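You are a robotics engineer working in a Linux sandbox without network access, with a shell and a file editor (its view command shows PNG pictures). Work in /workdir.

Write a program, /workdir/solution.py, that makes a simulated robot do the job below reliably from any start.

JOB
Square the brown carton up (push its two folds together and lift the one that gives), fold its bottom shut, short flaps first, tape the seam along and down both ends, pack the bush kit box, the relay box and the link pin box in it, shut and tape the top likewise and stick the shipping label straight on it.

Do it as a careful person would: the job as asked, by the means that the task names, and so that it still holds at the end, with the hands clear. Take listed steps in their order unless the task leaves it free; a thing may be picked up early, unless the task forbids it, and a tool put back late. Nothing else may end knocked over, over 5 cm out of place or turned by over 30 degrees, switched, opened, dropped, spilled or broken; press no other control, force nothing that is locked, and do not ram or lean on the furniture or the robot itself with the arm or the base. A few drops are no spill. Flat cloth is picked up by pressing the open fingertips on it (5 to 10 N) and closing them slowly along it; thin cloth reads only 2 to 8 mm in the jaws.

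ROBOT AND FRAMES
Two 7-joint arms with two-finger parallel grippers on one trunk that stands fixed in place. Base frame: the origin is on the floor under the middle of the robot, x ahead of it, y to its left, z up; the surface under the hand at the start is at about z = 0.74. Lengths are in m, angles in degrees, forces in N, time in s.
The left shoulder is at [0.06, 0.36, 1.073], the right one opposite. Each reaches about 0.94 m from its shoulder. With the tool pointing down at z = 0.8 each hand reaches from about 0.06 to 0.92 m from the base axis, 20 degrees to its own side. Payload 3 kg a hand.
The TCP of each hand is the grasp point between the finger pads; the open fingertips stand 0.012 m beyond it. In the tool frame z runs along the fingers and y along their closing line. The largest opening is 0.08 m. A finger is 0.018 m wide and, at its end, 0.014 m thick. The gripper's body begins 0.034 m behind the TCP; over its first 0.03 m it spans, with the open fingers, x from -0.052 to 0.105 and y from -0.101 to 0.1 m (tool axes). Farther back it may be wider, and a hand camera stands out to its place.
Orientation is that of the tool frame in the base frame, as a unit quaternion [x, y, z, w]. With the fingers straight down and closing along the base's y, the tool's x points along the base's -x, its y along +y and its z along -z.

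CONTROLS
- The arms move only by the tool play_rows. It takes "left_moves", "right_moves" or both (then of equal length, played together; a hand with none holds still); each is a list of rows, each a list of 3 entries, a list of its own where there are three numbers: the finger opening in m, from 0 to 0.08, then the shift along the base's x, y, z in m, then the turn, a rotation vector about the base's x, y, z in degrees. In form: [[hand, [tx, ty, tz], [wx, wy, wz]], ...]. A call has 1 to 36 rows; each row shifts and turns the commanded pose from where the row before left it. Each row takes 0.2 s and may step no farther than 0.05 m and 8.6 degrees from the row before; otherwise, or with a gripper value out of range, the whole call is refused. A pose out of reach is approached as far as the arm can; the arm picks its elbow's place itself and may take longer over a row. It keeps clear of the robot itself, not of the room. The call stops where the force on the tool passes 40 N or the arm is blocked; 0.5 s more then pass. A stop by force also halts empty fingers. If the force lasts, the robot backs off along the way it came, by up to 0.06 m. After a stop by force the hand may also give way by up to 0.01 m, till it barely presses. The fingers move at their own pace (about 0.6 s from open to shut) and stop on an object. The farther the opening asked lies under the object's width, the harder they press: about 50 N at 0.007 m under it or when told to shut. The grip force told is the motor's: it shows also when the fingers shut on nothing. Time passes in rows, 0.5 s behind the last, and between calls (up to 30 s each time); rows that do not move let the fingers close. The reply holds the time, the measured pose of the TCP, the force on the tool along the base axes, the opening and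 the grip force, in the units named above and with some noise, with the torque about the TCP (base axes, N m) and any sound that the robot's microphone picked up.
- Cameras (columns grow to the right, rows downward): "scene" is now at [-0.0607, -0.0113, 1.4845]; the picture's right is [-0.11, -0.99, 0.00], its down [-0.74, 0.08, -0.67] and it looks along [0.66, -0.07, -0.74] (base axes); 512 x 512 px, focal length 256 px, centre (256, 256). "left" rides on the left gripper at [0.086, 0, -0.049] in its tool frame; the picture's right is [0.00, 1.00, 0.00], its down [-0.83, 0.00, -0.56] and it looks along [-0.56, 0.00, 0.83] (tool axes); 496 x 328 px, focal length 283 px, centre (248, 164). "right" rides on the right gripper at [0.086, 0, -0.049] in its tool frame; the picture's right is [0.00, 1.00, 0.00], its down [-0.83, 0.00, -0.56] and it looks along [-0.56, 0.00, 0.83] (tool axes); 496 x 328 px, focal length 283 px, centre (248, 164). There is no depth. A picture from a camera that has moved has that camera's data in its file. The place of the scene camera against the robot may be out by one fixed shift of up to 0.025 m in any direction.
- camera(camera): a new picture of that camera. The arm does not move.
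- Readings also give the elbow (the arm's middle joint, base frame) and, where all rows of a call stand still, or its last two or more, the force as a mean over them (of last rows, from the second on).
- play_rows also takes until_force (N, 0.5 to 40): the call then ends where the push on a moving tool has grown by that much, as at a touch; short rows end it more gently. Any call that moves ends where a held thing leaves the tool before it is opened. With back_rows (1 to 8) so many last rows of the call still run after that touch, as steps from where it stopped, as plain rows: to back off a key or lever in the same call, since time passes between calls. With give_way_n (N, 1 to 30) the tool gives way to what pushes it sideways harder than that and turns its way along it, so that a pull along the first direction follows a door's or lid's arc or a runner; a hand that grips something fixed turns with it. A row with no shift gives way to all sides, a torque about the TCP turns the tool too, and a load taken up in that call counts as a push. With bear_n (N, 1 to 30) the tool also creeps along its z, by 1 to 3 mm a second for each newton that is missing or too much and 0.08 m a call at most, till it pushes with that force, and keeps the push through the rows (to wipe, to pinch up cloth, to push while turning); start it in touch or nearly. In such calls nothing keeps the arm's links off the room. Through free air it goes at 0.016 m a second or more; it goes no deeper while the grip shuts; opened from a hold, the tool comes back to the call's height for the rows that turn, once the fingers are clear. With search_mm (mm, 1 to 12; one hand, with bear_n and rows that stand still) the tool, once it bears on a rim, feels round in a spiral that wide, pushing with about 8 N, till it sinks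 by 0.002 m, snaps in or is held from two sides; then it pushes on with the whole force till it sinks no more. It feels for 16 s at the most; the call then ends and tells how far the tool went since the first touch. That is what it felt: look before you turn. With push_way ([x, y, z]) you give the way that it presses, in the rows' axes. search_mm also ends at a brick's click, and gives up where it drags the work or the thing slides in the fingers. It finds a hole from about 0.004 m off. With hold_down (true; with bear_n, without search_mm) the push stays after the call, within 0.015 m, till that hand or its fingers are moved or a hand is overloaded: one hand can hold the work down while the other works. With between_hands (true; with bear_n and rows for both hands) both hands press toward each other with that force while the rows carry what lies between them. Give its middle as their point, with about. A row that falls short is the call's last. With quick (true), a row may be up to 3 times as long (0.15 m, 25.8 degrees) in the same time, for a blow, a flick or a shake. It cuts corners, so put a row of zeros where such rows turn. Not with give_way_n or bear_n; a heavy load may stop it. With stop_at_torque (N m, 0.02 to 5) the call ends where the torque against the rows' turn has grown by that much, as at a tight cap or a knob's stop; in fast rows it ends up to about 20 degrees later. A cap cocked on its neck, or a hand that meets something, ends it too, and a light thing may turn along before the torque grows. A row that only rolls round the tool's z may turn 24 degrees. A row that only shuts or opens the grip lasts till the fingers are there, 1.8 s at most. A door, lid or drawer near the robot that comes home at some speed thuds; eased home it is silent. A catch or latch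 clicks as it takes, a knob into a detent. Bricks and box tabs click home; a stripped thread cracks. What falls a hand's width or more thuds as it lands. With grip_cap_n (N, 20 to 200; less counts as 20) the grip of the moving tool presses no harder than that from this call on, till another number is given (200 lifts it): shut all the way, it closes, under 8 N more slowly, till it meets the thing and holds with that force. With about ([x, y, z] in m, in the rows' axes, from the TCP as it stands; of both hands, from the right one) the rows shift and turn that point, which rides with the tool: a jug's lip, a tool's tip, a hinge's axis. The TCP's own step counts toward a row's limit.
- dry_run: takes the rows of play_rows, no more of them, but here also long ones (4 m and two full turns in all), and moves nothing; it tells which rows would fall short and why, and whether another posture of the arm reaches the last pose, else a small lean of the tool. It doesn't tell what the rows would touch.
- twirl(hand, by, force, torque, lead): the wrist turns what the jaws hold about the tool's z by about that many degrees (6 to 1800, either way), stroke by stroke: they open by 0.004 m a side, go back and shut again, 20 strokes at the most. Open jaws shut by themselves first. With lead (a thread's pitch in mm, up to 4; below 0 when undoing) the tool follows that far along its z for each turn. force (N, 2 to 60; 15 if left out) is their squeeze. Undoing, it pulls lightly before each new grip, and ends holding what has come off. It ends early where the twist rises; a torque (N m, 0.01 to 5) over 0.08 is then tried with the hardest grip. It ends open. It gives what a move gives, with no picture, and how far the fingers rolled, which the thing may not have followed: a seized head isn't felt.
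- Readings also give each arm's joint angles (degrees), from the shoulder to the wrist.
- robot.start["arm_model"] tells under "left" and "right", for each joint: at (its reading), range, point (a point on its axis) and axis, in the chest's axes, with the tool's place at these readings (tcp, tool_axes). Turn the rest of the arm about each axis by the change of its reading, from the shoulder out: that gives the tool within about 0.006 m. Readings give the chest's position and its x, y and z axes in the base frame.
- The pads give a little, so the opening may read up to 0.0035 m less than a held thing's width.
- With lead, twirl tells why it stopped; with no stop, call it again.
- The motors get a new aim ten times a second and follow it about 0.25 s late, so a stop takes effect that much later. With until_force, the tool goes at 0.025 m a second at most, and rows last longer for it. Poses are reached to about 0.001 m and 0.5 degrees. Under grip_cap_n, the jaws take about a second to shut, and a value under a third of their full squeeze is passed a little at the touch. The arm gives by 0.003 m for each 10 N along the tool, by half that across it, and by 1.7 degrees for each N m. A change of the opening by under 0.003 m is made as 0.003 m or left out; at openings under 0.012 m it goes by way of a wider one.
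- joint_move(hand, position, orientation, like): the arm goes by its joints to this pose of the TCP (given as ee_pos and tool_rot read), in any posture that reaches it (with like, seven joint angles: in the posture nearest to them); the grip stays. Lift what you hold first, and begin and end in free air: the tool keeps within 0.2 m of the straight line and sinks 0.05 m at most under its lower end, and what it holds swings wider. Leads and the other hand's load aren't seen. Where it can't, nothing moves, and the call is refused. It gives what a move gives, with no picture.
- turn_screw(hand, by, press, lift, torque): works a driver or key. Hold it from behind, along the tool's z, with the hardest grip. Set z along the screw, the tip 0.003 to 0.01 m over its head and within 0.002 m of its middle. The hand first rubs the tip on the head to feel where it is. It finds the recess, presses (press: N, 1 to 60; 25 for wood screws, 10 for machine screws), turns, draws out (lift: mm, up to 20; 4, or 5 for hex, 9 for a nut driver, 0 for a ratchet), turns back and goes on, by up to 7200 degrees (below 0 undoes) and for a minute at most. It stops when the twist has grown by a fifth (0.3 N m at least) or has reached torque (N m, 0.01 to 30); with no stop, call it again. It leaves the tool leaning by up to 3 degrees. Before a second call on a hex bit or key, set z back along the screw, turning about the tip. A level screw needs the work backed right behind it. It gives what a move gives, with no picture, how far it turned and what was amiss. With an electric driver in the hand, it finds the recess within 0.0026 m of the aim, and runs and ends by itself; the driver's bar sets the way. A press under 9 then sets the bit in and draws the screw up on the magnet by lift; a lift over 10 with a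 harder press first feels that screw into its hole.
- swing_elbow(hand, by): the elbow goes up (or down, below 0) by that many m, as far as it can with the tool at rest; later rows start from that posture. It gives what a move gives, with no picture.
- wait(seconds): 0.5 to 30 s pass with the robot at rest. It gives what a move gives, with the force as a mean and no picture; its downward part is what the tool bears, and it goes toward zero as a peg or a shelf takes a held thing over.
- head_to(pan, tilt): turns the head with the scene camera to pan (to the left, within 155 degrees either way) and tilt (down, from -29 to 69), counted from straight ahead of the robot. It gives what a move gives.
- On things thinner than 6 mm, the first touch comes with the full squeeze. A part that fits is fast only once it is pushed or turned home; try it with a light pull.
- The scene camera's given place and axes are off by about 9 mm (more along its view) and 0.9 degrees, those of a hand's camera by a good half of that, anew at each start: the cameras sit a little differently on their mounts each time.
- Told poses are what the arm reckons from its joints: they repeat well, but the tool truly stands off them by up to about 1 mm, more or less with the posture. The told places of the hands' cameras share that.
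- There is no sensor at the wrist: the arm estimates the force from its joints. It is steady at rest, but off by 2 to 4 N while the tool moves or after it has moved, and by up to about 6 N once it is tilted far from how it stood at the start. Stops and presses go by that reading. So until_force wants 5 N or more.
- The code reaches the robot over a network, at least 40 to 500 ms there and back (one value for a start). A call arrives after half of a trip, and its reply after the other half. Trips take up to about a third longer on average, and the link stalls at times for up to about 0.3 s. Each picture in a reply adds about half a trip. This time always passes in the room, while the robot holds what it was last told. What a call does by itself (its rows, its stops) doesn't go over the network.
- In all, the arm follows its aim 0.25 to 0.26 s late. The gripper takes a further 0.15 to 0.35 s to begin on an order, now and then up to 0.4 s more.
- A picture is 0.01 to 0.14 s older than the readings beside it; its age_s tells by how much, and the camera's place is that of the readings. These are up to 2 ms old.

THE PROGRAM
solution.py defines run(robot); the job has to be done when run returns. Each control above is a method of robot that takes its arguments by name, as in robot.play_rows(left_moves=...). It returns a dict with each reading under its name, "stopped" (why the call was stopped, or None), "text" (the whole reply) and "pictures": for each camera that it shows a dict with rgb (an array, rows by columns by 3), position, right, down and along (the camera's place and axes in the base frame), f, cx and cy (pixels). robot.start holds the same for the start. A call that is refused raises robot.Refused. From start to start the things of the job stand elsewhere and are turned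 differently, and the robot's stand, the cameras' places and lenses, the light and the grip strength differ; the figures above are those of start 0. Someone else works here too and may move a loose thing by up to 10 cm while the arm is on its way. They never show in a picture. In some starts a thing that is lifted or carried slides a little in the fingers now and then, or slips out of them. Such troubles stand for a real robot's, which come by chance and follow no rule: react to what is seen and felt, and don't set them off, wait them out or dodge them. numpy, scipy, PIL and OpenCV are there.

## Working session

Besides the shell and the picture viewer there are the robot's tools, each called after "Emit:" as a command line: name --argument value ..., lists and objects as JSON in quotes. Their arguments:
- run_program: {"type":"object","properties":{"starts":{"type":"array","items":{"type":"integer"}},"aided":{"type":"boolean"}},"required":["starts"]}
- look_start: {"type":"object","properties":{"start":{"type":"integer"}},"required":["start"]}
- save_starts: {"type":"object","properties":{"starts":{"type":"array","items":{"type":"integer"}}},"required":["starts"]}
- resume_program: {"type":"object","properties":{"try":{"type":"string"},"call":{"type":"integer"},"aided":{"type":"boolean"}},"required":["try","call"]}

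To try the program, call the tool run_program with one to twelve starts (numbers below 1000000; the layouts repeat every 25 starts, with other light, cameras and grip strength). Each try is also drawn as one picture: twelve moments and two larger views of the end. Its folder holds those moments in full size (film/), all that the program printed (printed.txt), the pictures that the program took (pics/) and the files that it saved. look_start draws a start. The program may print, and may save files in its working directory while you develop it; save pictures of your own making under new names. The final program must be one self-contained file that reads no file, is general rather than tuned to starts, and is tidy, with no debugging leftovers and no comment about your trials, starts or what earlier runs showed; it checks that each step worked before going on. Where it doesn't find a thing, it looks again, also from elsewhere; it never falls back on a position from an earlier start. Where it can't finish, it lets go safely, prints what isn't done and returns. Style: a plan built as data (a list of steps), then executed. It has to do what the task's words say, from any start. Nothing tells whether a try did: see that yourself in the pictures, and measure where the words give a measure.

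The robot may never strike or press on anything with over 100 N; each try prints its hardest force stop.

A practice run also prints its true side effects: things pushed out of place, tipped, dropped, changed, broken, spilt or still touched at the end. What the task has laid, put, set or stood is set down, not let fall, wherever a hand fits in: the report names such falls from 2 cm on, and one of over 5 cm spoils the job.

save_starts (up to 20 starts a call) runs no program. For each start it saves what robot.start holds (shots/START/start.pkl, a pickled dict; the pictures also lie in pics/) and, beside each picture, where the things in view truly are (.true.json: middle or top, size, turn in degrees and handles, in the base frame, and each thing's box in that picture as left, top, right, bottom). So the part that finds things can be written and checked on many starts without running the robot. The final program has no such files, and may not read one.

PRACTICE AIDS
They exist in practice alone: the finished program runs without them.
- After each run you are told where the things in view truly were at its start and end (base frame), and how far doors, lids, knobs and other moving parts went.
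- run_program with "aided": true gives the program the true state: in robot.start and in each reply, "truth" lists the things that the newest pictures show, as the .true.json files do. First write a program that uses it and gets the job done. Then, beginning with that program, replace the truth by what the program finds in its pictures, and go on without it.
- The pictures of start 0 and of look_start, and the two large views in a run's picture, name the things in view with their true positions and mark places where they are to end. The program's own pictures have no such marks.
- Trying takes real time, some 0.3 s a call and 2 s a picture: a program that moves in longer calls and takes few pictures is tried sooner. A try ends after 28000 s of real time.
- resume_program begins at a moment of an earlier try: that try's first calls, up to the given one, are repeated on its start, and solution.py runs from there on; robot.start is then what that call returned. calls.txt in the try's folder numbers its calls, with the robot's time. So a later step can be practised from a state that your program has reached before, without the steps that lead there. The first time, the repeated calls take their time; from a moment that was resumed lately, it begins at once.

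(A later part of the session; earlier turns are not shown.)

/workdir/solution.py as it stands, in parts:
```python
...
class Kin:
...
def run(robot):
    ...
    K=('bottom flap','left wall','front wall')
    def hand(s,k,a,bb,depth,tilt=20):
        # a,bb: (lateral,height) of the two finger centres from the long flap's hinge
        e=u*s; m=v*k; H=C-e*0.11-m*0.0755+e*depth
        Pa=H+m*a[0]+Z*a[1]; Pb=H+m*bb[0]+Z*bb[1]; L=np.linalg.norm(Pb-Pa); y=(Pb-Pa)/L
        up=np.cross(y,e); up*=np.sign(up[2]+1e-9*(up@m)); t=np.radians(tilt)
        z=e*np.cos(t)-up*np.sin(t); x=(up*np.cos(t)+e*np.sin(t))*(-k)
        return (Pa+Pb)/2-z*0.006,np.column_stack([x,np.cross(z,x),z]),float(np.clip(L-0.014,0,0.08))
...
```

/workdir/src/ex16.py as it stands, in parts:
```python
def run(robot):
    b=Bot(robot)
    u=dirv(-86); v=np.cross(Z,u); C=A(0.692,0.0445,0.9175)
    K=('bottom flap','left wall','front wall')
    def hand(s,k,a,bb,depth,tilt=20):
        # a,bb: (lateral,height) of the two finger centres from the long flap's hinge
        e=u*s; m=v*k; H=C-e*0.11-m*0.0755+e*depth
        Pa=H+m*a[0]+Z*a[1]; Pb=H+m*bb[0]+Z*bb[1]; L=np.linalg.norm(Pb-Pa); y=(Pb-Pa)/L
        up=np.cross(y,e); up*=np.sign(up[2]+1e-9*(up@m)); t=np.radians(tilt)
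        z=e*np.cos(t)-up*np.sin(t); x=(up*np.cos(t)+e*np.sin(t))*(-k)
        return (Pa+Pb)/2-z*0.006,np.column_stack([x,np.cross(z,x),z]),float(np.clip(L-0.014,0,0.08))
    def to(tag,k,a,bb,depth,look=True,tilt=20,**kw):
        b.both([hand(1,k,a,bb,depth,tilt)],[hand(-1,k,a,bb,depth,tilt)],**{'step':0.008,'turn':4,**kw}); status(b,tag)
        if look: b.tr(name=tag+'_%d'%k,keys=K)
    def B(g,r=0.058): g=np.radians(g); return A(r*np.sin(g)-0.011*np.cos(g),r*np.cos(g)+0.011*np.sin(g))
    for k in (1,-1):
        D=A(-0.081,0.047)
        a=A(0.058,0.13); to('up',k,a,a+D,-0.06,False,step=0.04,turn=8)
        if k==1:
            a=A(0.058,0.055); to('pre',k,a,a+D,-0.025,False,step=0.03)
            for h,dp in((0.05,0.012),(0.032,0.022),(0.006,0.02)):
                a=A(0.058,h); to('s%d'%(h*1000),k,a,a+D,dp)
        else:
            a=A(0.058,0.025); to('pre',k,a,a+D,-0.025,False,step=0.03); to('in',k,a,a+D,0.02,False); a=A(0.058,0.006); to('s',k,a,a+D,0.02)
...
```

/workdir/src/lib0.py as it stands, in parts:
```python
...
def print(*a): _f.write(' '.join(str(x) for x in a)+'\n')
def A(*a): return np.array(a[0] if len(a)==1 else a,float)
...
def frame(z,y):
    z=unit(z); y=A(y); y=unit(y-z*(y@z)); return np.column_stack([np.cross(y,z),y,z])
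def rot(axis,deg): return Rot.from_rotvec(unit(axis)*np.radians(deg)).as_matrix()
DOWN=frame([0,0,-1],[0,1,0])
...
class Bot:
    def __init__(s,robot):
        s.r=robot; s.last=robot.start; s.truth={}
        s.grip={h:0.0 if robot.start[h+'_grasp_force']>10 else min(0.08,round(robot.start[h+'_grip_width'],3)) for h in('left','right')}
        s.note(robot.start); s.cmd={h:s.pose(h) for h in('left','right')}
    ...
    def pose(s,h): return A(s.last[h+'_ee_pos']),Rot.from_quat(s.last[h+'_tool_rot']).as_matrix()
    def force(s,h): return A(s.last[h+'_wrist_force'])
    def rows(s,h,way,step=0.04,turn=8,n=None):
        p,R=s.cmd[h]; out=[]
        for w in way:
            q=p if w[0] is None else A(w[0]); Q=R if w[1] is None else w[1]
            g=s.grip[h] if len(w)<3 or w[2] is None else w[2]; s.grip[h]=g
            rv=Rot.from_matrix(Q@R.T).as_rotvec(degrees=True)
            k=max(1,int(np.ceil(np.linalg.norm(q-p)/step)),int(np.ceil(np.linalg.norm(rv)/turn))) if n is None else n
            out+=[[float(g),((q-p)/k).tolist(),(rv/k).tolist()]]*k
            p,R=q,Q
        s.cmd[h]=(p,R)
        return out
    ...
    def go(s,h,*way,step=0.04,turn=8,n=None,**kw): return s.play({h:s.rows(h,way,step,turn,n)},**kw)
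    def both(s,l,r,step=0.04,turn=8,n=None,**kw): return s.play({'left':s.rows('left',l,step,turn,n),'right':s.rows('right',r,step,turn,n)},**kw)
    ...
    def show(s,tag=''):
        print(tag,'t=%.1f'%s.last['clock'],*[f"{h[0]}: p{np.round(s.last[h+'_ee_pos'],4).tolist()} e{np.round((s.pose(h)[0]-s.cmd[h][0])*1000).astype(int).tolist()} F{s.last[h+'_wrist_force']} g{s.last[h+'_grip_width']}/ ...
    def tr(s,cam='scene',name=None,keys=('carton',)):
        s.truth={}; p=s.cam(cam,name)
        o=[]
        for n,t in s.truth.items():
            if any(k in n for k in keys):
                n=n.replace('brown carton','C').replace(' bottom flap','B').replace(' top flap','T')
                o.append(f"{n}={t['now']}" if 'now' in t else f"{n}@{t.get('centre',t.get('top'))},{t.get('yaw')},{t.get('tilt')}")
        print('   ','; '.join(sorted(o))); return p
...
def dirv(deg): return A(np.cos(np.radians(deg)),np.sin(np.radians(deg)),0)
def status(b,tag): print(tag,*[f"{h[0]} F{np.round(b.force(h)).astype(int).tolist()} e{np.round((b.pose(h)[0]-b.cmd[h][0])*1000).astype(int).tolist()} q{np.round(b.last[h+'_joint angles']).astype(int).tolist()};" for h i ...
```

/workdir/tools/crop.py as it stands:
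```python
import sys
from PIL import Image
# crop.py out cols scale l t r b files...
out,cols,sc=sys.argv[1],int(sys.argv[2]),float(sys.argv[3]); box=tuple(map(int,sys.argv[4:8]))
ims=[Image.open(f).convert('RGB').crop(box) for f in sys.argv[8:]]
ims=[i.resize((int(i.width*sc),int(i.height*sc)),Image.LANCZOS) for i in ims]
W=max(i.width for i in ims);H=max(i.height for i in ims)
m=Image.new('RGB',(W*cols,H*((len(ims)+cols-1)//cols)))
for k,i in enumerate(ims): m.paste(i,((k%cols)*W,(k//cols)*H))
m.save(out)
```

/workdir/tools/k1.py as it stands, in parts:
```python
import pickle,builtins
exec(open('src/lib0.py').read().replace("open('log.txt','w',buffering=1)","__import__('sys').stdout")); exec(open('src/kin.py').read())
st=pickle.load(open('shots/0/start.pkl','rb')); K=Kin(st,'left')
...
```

View /workdir/view/a.png

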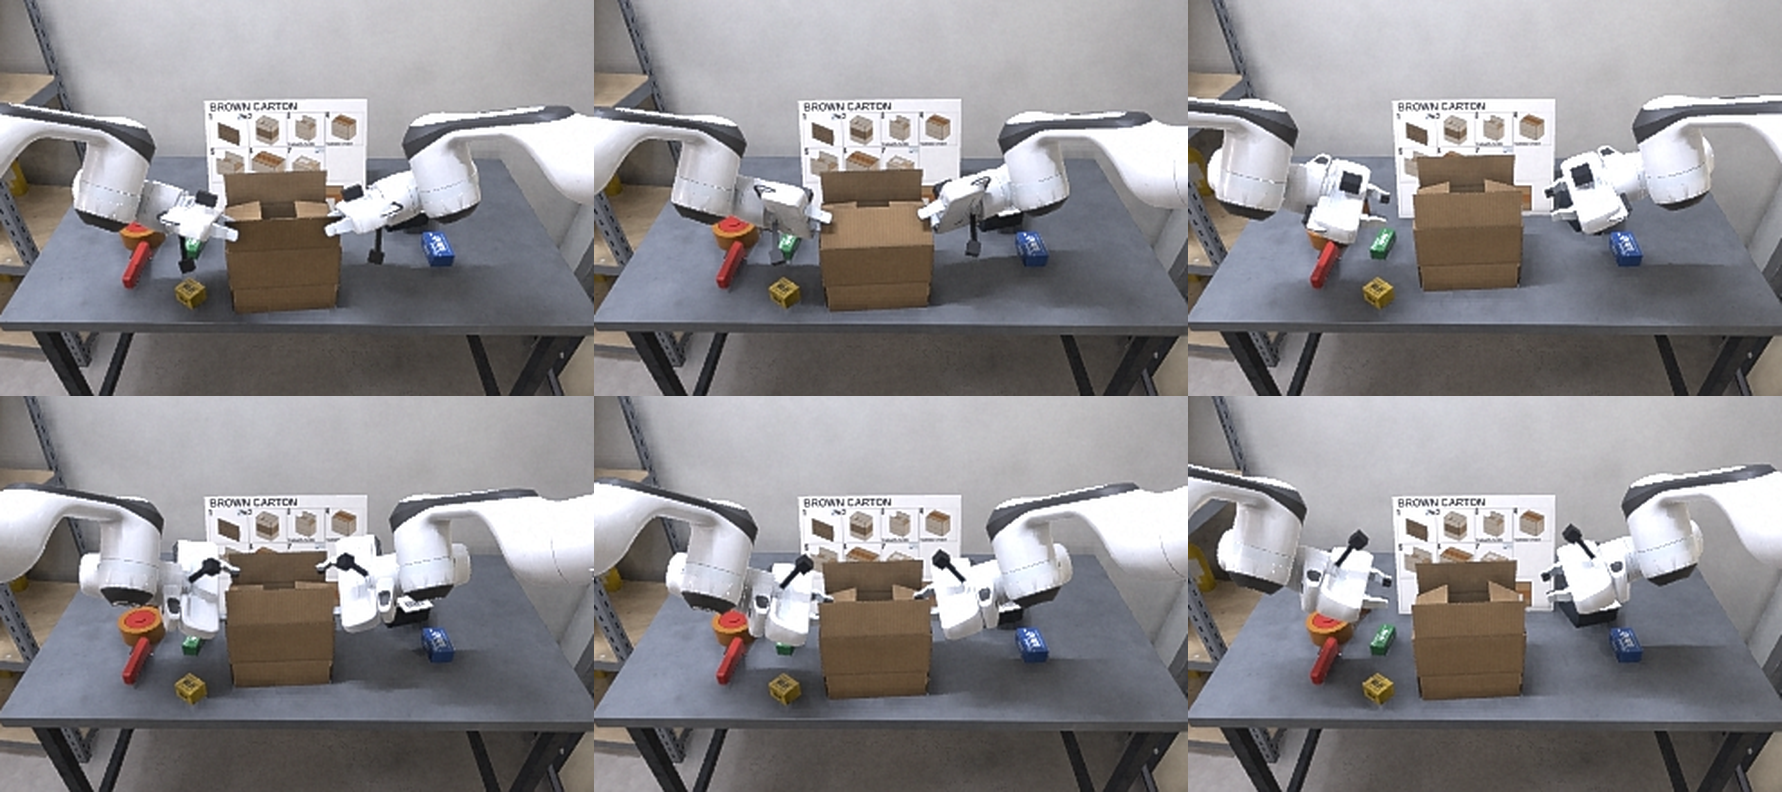

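```bash
cd /workdir && python - <<'E'
s=open('src/lib0.py').read()
s=s[:s.index('def status')]+'''def status(b,tag,q=False): print(tag,*[f"{h[0]} F{np.round(b.force(h)).astype(int).tolist()}"+(f" e{np.round((b.pose(h)[0]-b.cmd[h][0])*1000).astype(int).tolist()} q{np.round(b.last[h+'_joint angles']).astype(int).tolist()};" if q else '') for h in('left','right')])
'''
open('src/lib0.py','w').write(s)
s=open('src/ex16.py').read()
s=s[:s.index('    for k in (1,-1):')].replace('tilt=20','tilt=15')+'''    D=A(-0.081,0.047); dp=0.024
    for k in (1,-1):
        a=A(0.058,0.13); to('up',k,a,a+D,-0.06,False,step=0.04,turn=8)
        if k==1:
            a=A(0.058,0.055); to('pre',k,a,a+D,-0.025,False,step=0.03)
            for h,dd in((0.05,0.012),(0.032,dp),(0.004,dp)):
                a=A(0.058,h); to('s%d'%(h*1000),k,a,a+D,dd,h<0.01)
        else:
            a=A(0.058,0.025); to('pre',k,a,a+D,-0.025,False,step=0.03); to('in',k,a,a+D,dp,False); a=A(0.058,0.002); to('s',k,a,a+D,dp)
        for g in(0,20,40,58): to('g%d'%g,k,a,B(g),dp,g>30)
        to('rel',k,a,B(30),dp,False);to('rel',k,a,B(5),dp,False)
        a=A(0.058,0.025); to('lift',k,a,B(5),dp)
        a=A(0.092,0.025); to('shift',k,a,B(15),dp,False)
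        a=A(0.092,0.002); to('seat',k,a,B(18,0.052),dp)
        for g in(40,65,92): to('h%d'%g,k,a,B(g,0.055),dp,g>60)
        to('rel',k,a,B(60),dp,False);to('rel',k,a,B(30),dp,False)
        a=A(0.092,0.025); to('lift',k,a,B(30),dp,False)
        to('out',k,a,B(30),-0.05,step=0.02)
'''
open('src/ex16.py','w').write(s)
E
cat src/lib0.py src/kin.py src/ex16.py > solution.py
```

```text
(no output)
```

Emit:
resume_program --try "019_start0" --call 36 --aided true

```text
start 0: the program ran to its end; ended at 114 s after 57 calls; force stops 3, the hardest at 50 N; side effects: none; picture: runs/025_start0/film.png
truly, at the start (base frame, m): bush kit box middle [0.807, -0.333, 0.758], turned 5.0 degrees; brown carton inside top [0.671, 0.071, 0.818], turned -97.0 degrees; relay box middle [0.65, 0.245, 0.758], turned -128.0 degrees; link pin box middle [0.824, 0.265, 0.755], turned -10.0 degrees; shipping label middle [0.933, -0.275, 0.815], turned -71.0 degrees; brown carton back bottom flap middle [0.609, -0.072, 0.751], turned to 0.0 degrees (shut 90.0, open 0.0); brown carton back wall middle [0.697, -0.083, 0.751], turned to 178.0 degrees (shut 90.0, open 0.0); brown carton left bottom flap middle [0.635, 0.111, 0.748], turned to 0.0 degrees (shut 90.0, open 0.0); brown carton back top flap middle [0.785, -0.094, 0.751], turned to 0.0 degrees (shut 90.0, open 0.0); brown carton front bottom flap middle [0.627, 0.076, 0.742], turned to 0.0 degrees (shut 90.0, open 0.0); brown carton left wall middle [0.719, 0.101, 0.748], turned to 2.0 degrees (shut 90.0, open 0.0); brown carton left top flap middle [0.804, 0.09, 0.748], turned to 0.0 degrees (shut 90.0, open 0.0); brown carton front top flap middle [0.803, 0.055, 0.742], turned to 0.0 degrees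 (shut 90.0, open 0.0); label feeder middle [0.958, -0.266, 0.777], turned -71.0 degrees; red tape gun middle [0.818, 0.395, 0.769], turned -4.0 degrees
truly, at the end (base frame, m): brown carton middle [0.635, 0.039, 0.864], turned -86.0 degrees; bush kit box middle [0.807, -0.333, 0.758], turned 5.0 degrees; brown carton inside top [0.711, 0.044, 0.91], turned -86.0 degrees; relay box middle [0.65, 0.245, 0.758], turned -128.0 degrees; link pin box middle [0.824, 0.265, 0.755], turned -10.0 degrees; brown carton right bottom flap middle [0.717, -0.03, 0.917], turned to 83.4 degrees (shut 90.0, open 0.0); brown carton left bottom flap middle [0.706, 0.117, 0.915], turned to 85.4 degrees (shut 90.0, open 0.0); brown carton left wall middle [0.705, 0.155, 0.865], turned to 89.3 degrees (shut 90.0, open 0.0); brown carton right wall middle [0.72, -0.068, 0.865], turned to 89.3 degrees (shut 90.0, open 0.0); brown carton front bottom flap middle [0.653, 0.04, 0.949], turned to 29.8 degrees (shut 90.0, open 0.0); brown carton back bottom flap middle [0.789, 0.048, 0.955], turned to -1.5 degrees (shut 90.0, open 0.0); brown carton left top flap middle [0.706, 0.155, 0.781], turned to 0.1 degrees (shut 90.0, open 0.0); brown carton right top flap middle [0.721, -0.068, 0.781], turned to 0.0 degrees (shut 90.0, open 0.0); brown carton back wall middle [0.789, 0.048, 0.866], turned to 90.7 degrees (shut 90.0, open 0.0); brown carton front top flap middle [0.626, 0.039, 0.777], turned to -15.3 degrees (shut 90.0, open 0.0); red tape gun middle [0.818, 0.395, 0.769], turned -4.0 degrees
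truly, parts that move: brown carton back bottom flap turns from 90 (shut) to 0 (open) degrees: 0 at the start, -11.7 to 1.6 on the way, -1.5 at the end; brown carton back wall turns from 90 (shut) to 0 (open) degrees: 178 at the start, 81 to 178 on the way, 90.7 at the end; brown carton left bottom flap turns from 90 (shut) to 0 (open) degrees: 0 at the start, 0 to 98.9 on the way, 85.4 at the end; brown carton back top flap turns from 90 (shut) to 0 (open) degrees: 0 at the start, -12.3 to 12.1 on the way, 0.1 at the end; brown carton front bottom flap turns from 90 (shut) to 0 (open) degrees: 0 at the start, -1.5 to 72.5 on the way, 29.8 at the end; brown carton left wall turns from 90 (shut) to 0 (open) degrees: 2 at the start, 2 to 99 on the way, 89.3 at the end; brown carton left top flap turns from 90 (shut) to 0 (open) degrees: 0 at the start, 0 to 0.1 on the way, 0.1 at the end; brown carton front top flap turns from 90 (shut) to 0 (open) degrees: 0 at the start, -34.4 to 1.6 on the way, -15.3 at the end
```

```bash
cd /workdir && tools/L 80; r=$(ls -d runs/*/ | tail -1); python tools/crop.py view/a.png 3 1.8 90 110 420 330 $r/h92_1.png $r/h92_-1.png $r/out_-1.png; cat $r/calls.txt | tail -3| tr '\n' ';'
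```

```text
/workdir/runs/025_start0/
up l F[-2, 1, -2] r F[-2, 2, -1]
pre l F[-2, 2, -3] r F[-3, 1, -1]
s50 l F[-2, 9, -3] r F[-1, -6, -1]
s32 l F[-1, 2, 6] r F[-4, 1, 7]
s4 l F[-2, -3, 9] r F[-3, 6, 8]
    C backB=-1.5; C frontB=-1.5; C left wall=92.4; C leftB=90.0; C rightB=90.1
g0 l F[-2, -2, 10] r F[-4, 4, 10]
g20 l F[-5, 1, 16] r F[-4, 2, 12]
g40 l F[-4, 3, 18] r F[-2, 1, 14]
    C backB=-1.4; C frontB=34.9; C left wall=90.7; C leftB=84.2; C rightB=86.3
g58 l F[0, 3, 19] r F[-3, -2, 16]
    C backB=-1.4; C frontB=49.7; C left wall=90.7; C leftB=86.3; C rightB=87.5
rel l F[1, 2, 14] r F[-3, -3, 16]
rel l F[-2, 2, 10] r F[-4, -3, 10]
lift l F[-1, 3, -3] r F[-4, 2, -4]
    C backB=-1.4; C frontB=19.9; C left wall=90.2; C leftB=81.0; C rightB=82.5
shift l F[-2, 2, -3] r F[-2, 1, -2]
seat l F[-3, 3, 8] r F[-3, 0, 6]
    C backB=-1.4; C frontB=19.9; C left wall=90.1; C leftB=91.3; C rightB=92.0
h40 l F[-5, 4, 14] r F[-2, 1, 12]
h65 l F[-4, 4, 15] r F[-3, -3, 15]
    C backB=-1.4; C frontB=52.5; C left wall=90.8; C leftB=90.7; C rightB=91.3
h92 l F[4, 2, 30] r F[-2, -1, 33]
    C backB=-1.4; C frontB=72.5; C left wall=91.8; C leftB=92.4; C rightB=89.1
rel l F[4, 0, 10] r F[0, -1, 11]
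rel l F[4, -1, 10] r F[-1, 0, 8]
lift l F[0, 1, -4] r F[-3, 2, -1]
out l F[-1, 1, -3] r F[-4, 2, -2]
    C backB=-1.3; C frontB=34.2; C left wall=90.0; C leftB=85.1; C rightB=85.2
up l F[-2, 2, -2] r F[-2, 2, -3]
pre l F[-1, 1, -2] r F[-2, 2, -1]
in l F[-4, 36, -2] r F[-1, -33, -1]
STOP stopped in row 3 (left hand): the force on the tool passed its limit at 43 N (the readings are from after the stop); the commanded
s l F[-1, 4, -3] r F[-3, -3, 0]
    C backB=0.5; C frontB=33.4; C left wall=90.0; C leftB=84.9; C rightB=85.1
STOP stopped in row 5 (left hand): the force on the tool passed its limit at 50 N (the readings are from after the stop); the commanded
g0 l F[-1, 3, -3] r F[-4, 1, -3]
STOP stopped in row 5 (left hand): the force on the tool passed its limit at 44 N (the readings are from after the stop); the commanded
g20 l F[0, 3, 1] r F[-3, 1, -1]
g40 l F[1, 16, 14] r F[2, -12, 12]
    C backB=1.6; C frontB=30.8; C left wall=89.7; C leftB=93.2; C rightB=90.7
g58 l F[1, 12, 19] r F[0, -4, 17]
    C backB=1.6; C frontB=30.8; C left wall=90.3; C leftB=85.6; C rightB=85.3
rel l F[2, 9, 21] r F[-2, -6, 15]
rel l F[-1, 8, 19] r F[-4, -6, 13]
lift l F[-2, 3, -3] r F[-2, 1, 0]
    C backB=-1.6; C frontB=30.2; C left wall=89.1; C leftB=85.8; C rightB=83.1
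shift l F[0, 3, -2] r F[-3, 0, -3]
seat l F[1, 2, 12] r F[-2, 2, 6]
    C backB=-1.6; C frontB=30.0; C left wall=89.1; C leftB=93.2; C rightB=92.0
h40 l F[4, 2, 14] r F[-1, 3, 11]
h65 l F[5, 1, 16] r F[0, 1, 11]
    C backB=-1.5; C frontB=30.0; C left wall=89.5; C leftB=92.7; C rightB=91.4
h92 l F[4, 1, 8] r F[-2, 2, 4]
    C backB=-1.5; C frontB=30.0; C left wall=89.0; C leftB=98.9; C rightB=97.8
rel l F[1, 3, 12] r F[-5, 0, 7]
rel l F[2, 2, 11] r F[-4, 3, 9]
lift l F[-1, 2, -3] r F[-4, 2, -2]
out l F[-2, 1, -3] r F[-2, 1, -2]
    C backB=-1.5; C frontB=29.8; C left wall=89.3; C leftB=85.4; C rightB=83.4
91 112.5 s play_rows;92 113.9 s play_rows;93 114.0 s camera;
```

View /workdir/view/a.png

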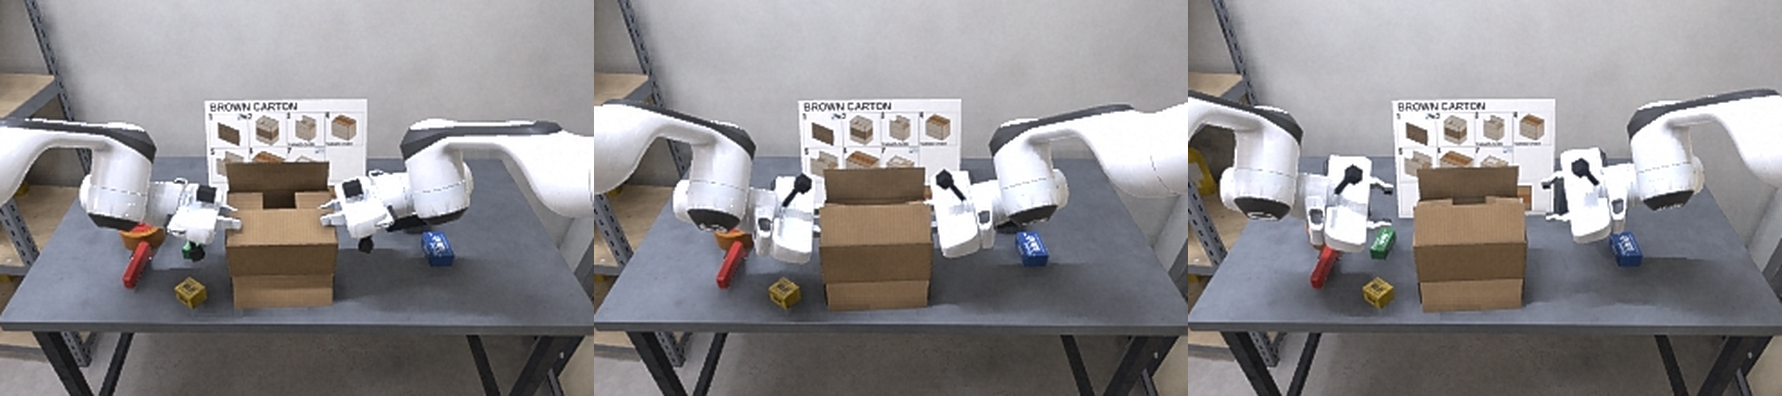

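```bash
cd /workdir && python - <<'E'
s=open('src/lib0.py').read()
s=s.replace("""            g=s.grip[h] if len(w)<3 or w[2] is None else w[2]; s.grip[h]=g
""","""            g0=s.grip[h]; g=g0 if len(w)<3 or w[2] is None else w[2]; s.grip[h]=g
""").replace("""            out+=[[float(g),((q-p)/k).tolist(),(rv/k).tolist()]]*k
""","""            out+=[[float(g0+(g-g0)*(i+1)/k if s.ramp else g),((q-p)/k).tolist(),(rv/k).tolist()] for i in range(k)]
""").replace("s.r=robot;","s.ramp=False; s.r=robot;")
open('src/lib0.py','w').write(s)
s=open('src/ex16.py').read()
s=s[:s.index('    D=A(-0.081')].replace("K=('bottom flap','left wall','front wall')","K=('bottom flap','left wall','front top','back top')")+'''    D=A(-0.081,0.047); dp=0.024; k=1
    a=A(0.058,0.13); to('up',k,a,a+D,-0.06,False,step=0.04,turn=8)
    a=A(0.058,0.055); to('pre',k,a,a+D,-0.025,False,step=0.03); b.ramp=True
    for h,dd in((0.05,0.012),(0.032,dp),(0.005,dp)):
        a=A(0.058,h); to('s%d'%(h*1000),k,a,a+D,dd,h<0.01)
    for g in(0,20,40,55,65): to('g%d'%g,k,a,B(g),dp,g>10,turn=2)
    to('rel',k,a,B(40),dp,False,turn=2);to('rel',k,a,B(15),dp,False,turn=2)
    a=A(0.058,0.022); to('lift',k,a,B(15),dp)
    to('out',k,a,B(15),-0.05,step=0.02); b.ramp=False
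    b.both([(b.cmd['left'][0]+Z*0.15,None)],[(b.cmd['right'][0]+Z*0.15,None)]); b.tr()
    C=A(b.truth['brown carton inside']['top']); C[2]=0.916
    R=frame(-Z,np.cross(-Z,-u))
    b.both([(C+v*0.0765+Z*0.13,R,0.04)],[(A(0.55,-0.3,1.1),DOWN)])
    b.go('left',(C+v*0.0765+Z*0.055,None)); b.go('left',(None,None,0.0)); b.show('pinch')
    C2=A(0.70,0.06,0.916); way=[]
    for f in np.linspace(0,1,10)[1:]:
        Q=rot(Z,-69*f); way.append((C+(C2-C)*f+Q@v*0.0765+Z*0.056,Q@R))
    b.go('left',*way); status(b,'turned',1); b.go('left',(None,None,0.04)); b.go('left',(b.cmd['left'][0]+Z*0.07,None),(A(0.6,0.25,1.1),None)); b.tr(name='t')
    d=dirv(25); n=dirv(115); be=np.radians(55)
    def pose(s,ang,r):
        m=-n*s
        z=m*np.sin(be)-Z*np.cos(be); x=-m*np.cos(be)-Z*np.sin(be); R=np.column_stack([x,np.cross(z,x),z])
        t=np.radians(ang); e=m*np.sin(t)+Z*np.cos(t); o=-m*np.cos(t)+Z*np.sin(t)
        tip=C2+Z*0.002-m*0.076+e*r+o*0.002
        return tip-z*0.012+x*0.009*np.clip((35-ang)/10,-1,1),R,0.08
    l,r=pose(1,-15,0.06),pose(-1,-15,0.06)
    b.both([(l[0]+Z*0.10+n*0.06,l[1],0.08)],[(r[0]+Z*0.10-n*0.06,r[1],0.08)]);b.both([l],[r]); status(b,'pre',1)
    def to(a1,a2,r,look=True):
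        b.both([pose(1,a1,r)],[pose(-1,a2,r)],step=0.01); status(b,'a%d'%a1)
        if look: b.tr(name='a%d'%a1,keys=K)
    for a1,a2,r in((28,0,0.06),(42,25,0.06),(55,50,0.055),(72,72,0.05),(92,92,0.05)): to(a1,a2,r)
'''
open('src/ex17.py','w').write(s)
E
cat src/lib0.py src/kin.py src/ex17.py > solution.py
```

```text
(no output)
```

Emit:
resume_program --try "019_start0" --call 36 --aided true

```text
start 0: the program crashed; ended at 70 s after 23 calls; force stops 0; side effects: none; picture: runs/026_start0/film.png
truly, at the start (base frame, m): bush kit box middle [0.807, -0.333, 0.758], turned 5.0 degrees; brown carton inside top [0.671, 0.071, 0.818], turned -97.0 degrees; relay box middle [0.65, 0.245, 0.758], turned -128.0 degrees; link pin box middle [0.824, 0.265, 0.755], turned -10.0 degrees; shipping label middle [0.933, -0.275, 0.815], turned -71.0 degrees; brown carton back bottom flap middle [0.609, -0.072, 0.751], turned to 0.0 degrees (shut 90.0, open 0.0); brown carton back wall middle [0.697, -0.083, 0.751], turned to 178.0 degrees (shut 90.0, open 0.0); brown carton left bottom flap middle [0.635, 0.111, 0.748], turned to 0.0 degrees (shut 90.0, open 0.0); brown carton back top flap middle [0.785, -0.094, 0.751], turned to 0.0 degrees (shut 90.0, open 0.0); brown carton front bottom flap middle [0.627, 0.076, 0.742], turned to 0.0 degrees (shut 90.0, open 0.0); brown carton left wall middle [0.719, 0.101, 0.748], turned to 2.0 degrees (shut 90.0, open 0.0); brown carton left top flap middle [0.804, 0.09, 0.748], turned to 0.0 degrees (shut 90.0, open 0.0); brown carton front top flap middle [0.803, 0.055, 0.742], turned to 0.0 degrees (shut 90.0, open 0.0); label feeder middle [0.958, -0.266, 0.777], turned -71.0 degrees; red tape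 gun middle [0.818, 0.395, 0.769], turned -4.0 degrees
truly, at the end (base frame, m): brown carton middle [0.63, 0.039, 0.866], turned -85.0 degrees; bush kit box middle [0.807, -0.333, 0.758], turned 5.0 degrees; relay box middle [0.65, 0.245, 0.758], turned -128.0 degrees; link pin box middle [0.824, 0.265, 0.755], turned -10.0 degrees; shipping label middle [0.933, -0.275, 0.815], turned -71.0 degrees; brown carton left bottom flap middle [0.7, 0.119, 0.918], turned to 82.4 degrees (shut 90.0, open 0.0); brown carton right bottom flap middle [0.712, -0.028, 0.917], turned to 83.6 degrees (shut 90.0, open 0.0); brown carton front bottom flap middle [0.645, 0.04, 0.952], turned to 23.6 degrees (shut 90.0, open 0.0); brown carton left wall middle [0.697, 0.157, 0.866], turned to 90.2 degrees (shut 90.0, open 0.0); brown carton right wall middle [0.715, -0.066, 0.866], turned to 90.2 degrees (shut 90.0, open 0.0); brown carton back bottom flap middle [0.784, 0.052, 0.955], turned to -1.4 degrees (shut 90.0, open 0.0); brown carton back wall middle [0.783, 0.052, 0.866], turned to 89.8 degrees (shut 90.0, open 0.0); brown carton front top flap middle [0.629, 0.039, 0.778], turned to -1.3 degrees (shut 90.0, open 0.0); red tape gun middle [0.818, 0.395, 0.769], turned -4.0 degrees
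truly, parts that move: brown carton back bottom flap turns from 90 (shut) to 0 (open) degrees: 0 at the start, -1.5 to 0 on the way, -1.4 at the end; brown carton back wall turns from 90 (shut) to 0 (open) degrees: 178 at the start, 81 to 178 on the way, 89.8 at the end; brown carton left bottom flap turns from 90 (shut) to 0 (open) degrees: 0 at the start, 0 to 89.8 on the way, 82.4 at the end; brown carton back top flap turns from 90 (shut) to 0 (open) degrees: 0 at the start, -0.4 to 10 on the way, 1.6 at the end; brown carton front bottom flap turns from 90 (shut) to 0 (open) degrees: 0 at the start, -1.5 to 55.3 on the way, 23.6 at the end; brown carton left wall turns from 90 (shut) to 0 (open) degrees: 2 at the start, 2 to 99 on the way, 90.2 at the end; brown carton left top flap turns from 90 (shut) to 0 (open) degrees: 0 at the start, 0 to 0 on the way, 0 at the end; brown carton front top flap turns from 90 (shut) to 0 (open) degrees: 0 at the start, -8.9 to 1.7 on the way, -1.3 at the end
Traceback (most recent call last):
  File "solution.py", line 130, in run
    C=A(b.truth['brown carton inside']['top']); C[2]=0.916
        ~~~~~~~^^^^^^^^^^^^^^^^^^^^^^^
KeyError: 'brown carton inside'
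```

```bash
cd /workdir && tools/L 80; r=$(ls -d runs/*/ | tail -1); python tools/crop.py view/a.png 3 1.8 90 110 420 330 $r/g65_1.png $r/t.png $r/a92.png; cat $r/calls.txt | tail -3| tr '\n' ';'
```

```text
/workdir/runs/026_start0/
up l F[-2, 1, -2] r F[-2, 2, -1]
pre l F[-2, 2, -3] r F[-3, 1, -1]
s50 l F[-2, 9, -3] r F[-1, -6, -1]
s32 l F[-1, 2, 6] r F[-4, 1, 7]
s5 l F[-2, -4, 7] r F[-2, 6, 6]
    C backB=-1.5; C backT=-0.4; C frontB=-1.5; C frontT=1.7; C left wall=92.4; C leftB=89.8; C rightB=90.2
g0 l F[-3, -2, 8] r F[-3, 3, 8]
g20 l F[-6, 1, 15] r F[-2, 1, 9]
    C backB=-1.4; C backT=3.2; C frontB=19.3; C frontT=-2.0; C left wall=92.2; C leftB=85.4; C rightB=87.7
g40 l F[-4, 3, 14] r F[-2, -1, 11]
    C backB=-1.4; C backT=3.9; C frontB=35.3; C frontT=-2.8; C left wall=90.8; C leftB=84.2; C rightB=86.5
g55 l F[-8, 9, 22] r F[0, 0, 15]
    C backB=-1.4; C backT=5.6; C frontB=46.0; C frontT=-4.5; C left wall=90.8; C leftB=85.8; C rightB=87.4
g65 l F[-4, 4, 16] r F[-3, -4, 13]
    C backB=-1.4; C backT=6.1; C frontB=55.3; C frontT=-4.9; C left wall=90.8; C leftB=86.8; C rightB=88.0
rel l F[-3, 4, 12] r F[-2, -3, 12]
rel l F[-2, 5, 8] r F[-5, -2, 9]
lift l F[-2, 3, -3] r F[-4, 3, -2]
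    C backB=-1.4; C backT=1.6; C frontB=23.6; C frontT=-1.3; C left wall=90.2; C leftB=82.4; C rightB=83.6
out l F[-1, 2, -3] r F[-3, 0, -2]
    C backB=-1.4; C backT=1.6; C frontB=23.6; C frontT=-1.3; C left wall=90.2; C leftB=82.4; C rightB=83.6
    C back wall=89.8; C backB=-1.4; C backT=1.6; C frontB=23.6; C frontT=-1.3; C left wall=90.2; C leftB=82.4; C leftT=0.0; C right wall=90.2; C rightB=83.6; C@[0.63, 0.039, 0.866],-85.0,90
57 68.5 s camera;58 70.1 s play_rows;59 70.2 s camera;Traceback (most recent call last):
  File "/workdir/tools/crop.py", line 5, in <module>
    ims=[Image.open(f).convert('RGB').crop(box) for f in sys.argv[8:]]
         ~~~~~~~~~~^^^
    fp = builtins.open(filename, "rb")
FileNotFoundError: [Errno 2] No such file or directory: 'runs/026_start0//t.png'
```

View /workdir/view/a.png

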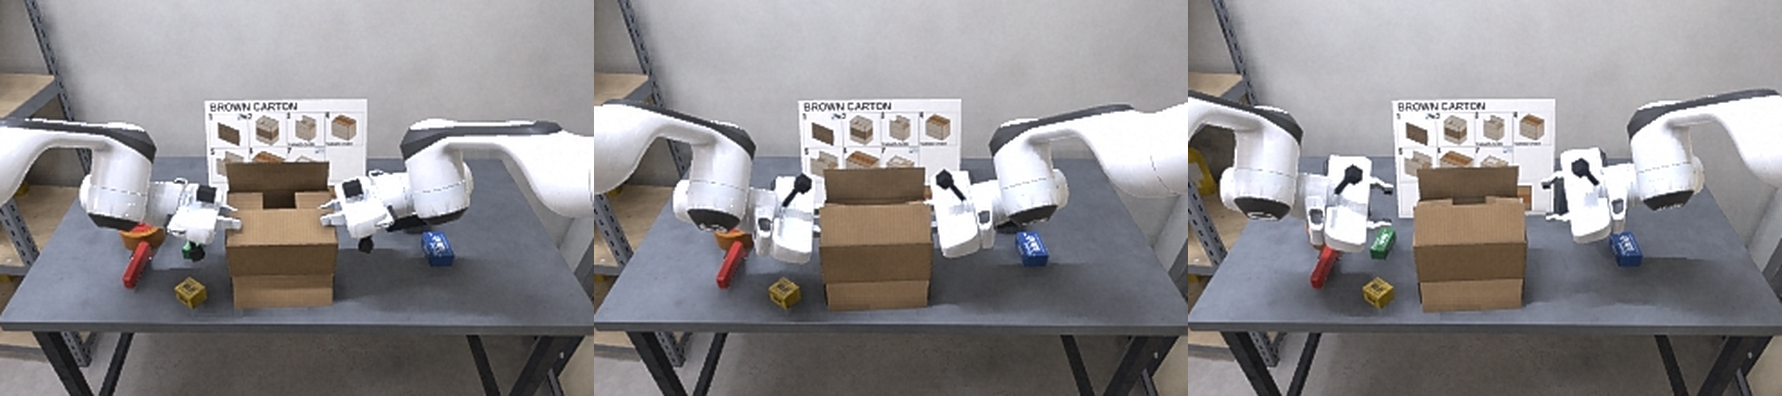

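```bash
cd /workdir && python - <<'E'
s=open('src/ex17.py').read()
i=s.index("    def hand("); j=s.index("    R=frame(-Z,np.cross(-Z,-u))")
s=s[:i]+"    C=A(0.7065,0.0455,0.916); u=dirv(-85.4); v=np.cross(Z,u)\n"+s[j:]
open('src/ex18.py','w').write(s)
E
cat src/lib0.py src/kin.py src/ex18.py > solution.py
```

```text
(no output)
```

Emit:
resume_program --try "026_start0" --call 59 --aided true

```text
start 0: the program ran to its end; ended at 98 s after 19 calls; force stops 0; side effects: parcel back bottom is still touched; parcel front bottom is still touched; picture: runs/027_start0/film.png
truly, at the start (base frame, m): bush kit box middle [0.807, -0.333, 0.758], turned 5.0 degrees; brown carton inside top [0.671, 0.071, 0.818], turned -97.0 degrees; relay box middle [0.65, 0.245, 0.758], turned -128.0 degrees; link pin box middle [0.824, 0.265, 0.755], turned -10.0 degrees; shipping label middle [0.933, -0.275, 0.815], turned -71.0 degrees; brown carton back bottom flap middle [0.609, -0.072, 0.751], turned to 0.0 degrees (shut 90.0, open 0.0); brown carton back wall middle [0.697, -0.083, 0.751], turned to 178.0 degrees (shut 90.0, open 0.0); brown carton left bottom flap middle [0.635, 0.111, 0.748], turned to 0.0 degrees (shut 90.0, open 0.0); brown carton back top flap middle [0.785, -0.094, 0.751], turned to 0.0 degrees (shut 90.0, open 0.0); brown carton front bottom flap middle [0.627, 0.076, 0.742], turned to 0.0 degrees (shut 90.0, open 0.0); brown carton left wall middle [0.719, 0.101, 0.748], turned to 2.0 degrees (shut 90.0, open 0.0); brown carton left top flap middle [0.804, 0.09, 0.748], turned to 0.0 degrees (shut 90.0, open 0.0); brown carton front top flap middle [0.803, 0.055, 0.742], turned to 0.0 degrees (shut 90.0, open 0.0);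 label feeder middle [0.958, -0.266, 0.777], turned -71.0 degrees; red tape gun middle [0.818, 0.395, 0.769], turned -4.0 degrees
truly, at the end (base frame, m): brown carton middle [0.666, 0.136, 0.866], turned -155.0 degrees; brown carton inside top [0.699, 0.067, 0.911], turned -155.0 degrees; relay box middle [0.65, 0.245, 0.758], turned -128.0 degrees; link pin box middle [0.824, 0.265, 0.755], turned -10.0 degrees; brown carton back bottom flap middle [0.715, 0.032, 0.918], turned to 88.4 degrees (shut 90.0, open 0.0); brown carton front bottom flap middle [0.682, 0.102, 0.918], turned to 88.6 degrees (shut 90.0, open 0.0); brown carton right bottom flap middle [0.632, 0.036, 0.913], turned to 89.6 degrees (shut 90.0, open 0.0); brown carton back wall middle [0.732, -0.002, 0.866], turned to 90.0 degrees (shut 90.0, open 0.0); brown carton left bottom flap middle [0.765, 0.098, 0.913], turned to 89.6 degrees (shut 90.0, open 0.0); brown carton right wall middle [0.598, 0.019, 0.866], turned to 90.0 degrees (shut 90.0, open 0.0); brown carton front top flap middle [0.667, 0.134, 0.778], turned to 3.2 degrees (shut 90.0, open 0.0); brown carton right top flap middle [0.598, 0.019, 0.782], turned to 0.0 degrees (shut 90.0, open 0.0); carton leaflet middle [1.053, 0.04, 0.873], turned -87.0 degrees; red tape gun middle [0.818, 0.395, 0.769], turned -4.0 degrees; label feeder middle [0.958, -0.266, 0.777], turned -71.0 degrees
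truly, parts that move: brown carton back bottom flap turns from 90 (shut) to 0 (open) degrees: 0 at the start, -1.5 to 88.4 on the way, 88.4 at the end; brown carton back wall turns from 90 (shut) to 0 (open) degrees: 178 at the start, 81 to 178 on the way, 90 at the end; brown carton left bottom flap turns from 90 (shut) to 0 (open) degrees: 0 at the start, 0 to 89.8 on the way, 89.6 at the end; brown carton back top flap turns from 90 (shut) to 0 (open) degrees: 0 at the start, -0.4 to 10 on the way, 1.9 at the end; brown carton front bottom flap turns from 90 (shut) to 0 (open) degrees: 0 at the start, -1.5 to 88.6 on the way, 88.6 at the end; brown carton left wall turns from 90 (shut) to 0 (open) degrees: 2 at the start, 2 to 99 on the way, 90 at the end; brown carton left top flap turns from 90 (shut) to 0 (open) degrees: 0 at the start, 0 to 0 on the way, -0 at the end; brown carton front top flap turns from 90 (shut) to 0 (open) degrees: 0 at the start, -8.9 to 4.4 on the way, 3.2 at the end
```

```bash
cd /workdir && rm view/a.png; tools/L 80; r=$(ls -d runs/*/ | tail -1); python tools/crop.py view/a.png 3 1.8 90 110 420 330 $r/t.png $r/a55.png $r/a92.png; cat $r/calls.txt | tail -3| tr '\n' ';'
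```

```text
/workdir/runs/027_start0/
pinch t=76.4 l: p[0.7825, 0.0518, 0.9707] e[0, 0, 0] F[-0.3, -0.1, -0.2] g0.0033/49.8 r: p[0.5501, -0.2998, 1.0991] e[0, 0, -1] F[-0.3, 1.1, -1.1] g0.0512/0.1
turned l F[1, 0, -1] e[0, 0, -1] q[14, 51, 26, 60, -20, 73, -118]; r F[0, 1, -1] e[0, 0, -1] q[-71, -34, 68, 124, 33, 73, -18];
    C back wall=89.8; C backB=-0.1; C frontB=22.6; C frontT=-0.0; C inside@[0.7, 0.06, 0.911],-155.0,None; C left wall=90.2; C leftB=82.1; C leftT=0.0; C right wall=90.2; C rightB=83.3; C rightT=-0.0; C@[0.667, 0.129, 0.866],-155.
pre l F[-1, 0, -3] e[1, 0, 0] q[-12, 16, 26, 123, 83, 35, -124]; r F[-1, 1, -2] e[0, 1, -1] q[-146, -64, 133, 55, 90, 104, -118];
a28 l F[-3, 6, -1] r F[-1, -3, -3]
    C backB=5.5; C backT=1.1; C frontB=23.2; C frontT=-0.1; C left wall=90.2; C leftB=82.1; C rightB=83.4
a42 l F[-10, 20, -4] r F[6, -17, 8]
    C backB=25.6; C backT=2.5; C frontB=26.3; C frontT=-0.1; C left wall=89.9; C leftB=83.1; C rightB=83.7
a55 l F[-4, 9, 2] r F[3, -5, -1]
    C backB=40.4; C backT=0.4; C frontB=57.4; C frontT=4.4; C left wall=90.0; C leftB=87.5; C rightB=87.6
a72 l F[0, 3, 5] r F[-2, 2, 7]
    C backB=64.9; C backT=1.0; C frontB=71.0; C frontT=4.1; C left wall=90.0; C leftB=88.4; C rightB=88.5
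a92 l F[-1, 2, 4] r F[-1, 0, 6]
    C backB=88.3; C backT=1.9; C frontB=88.5; C frontT=3.2; C left wall=90.0; C leftB=89.6; C rightB=89.6
76 96.9 s camera;77 98.1 s play_rows;78 98.2 s camera;
```

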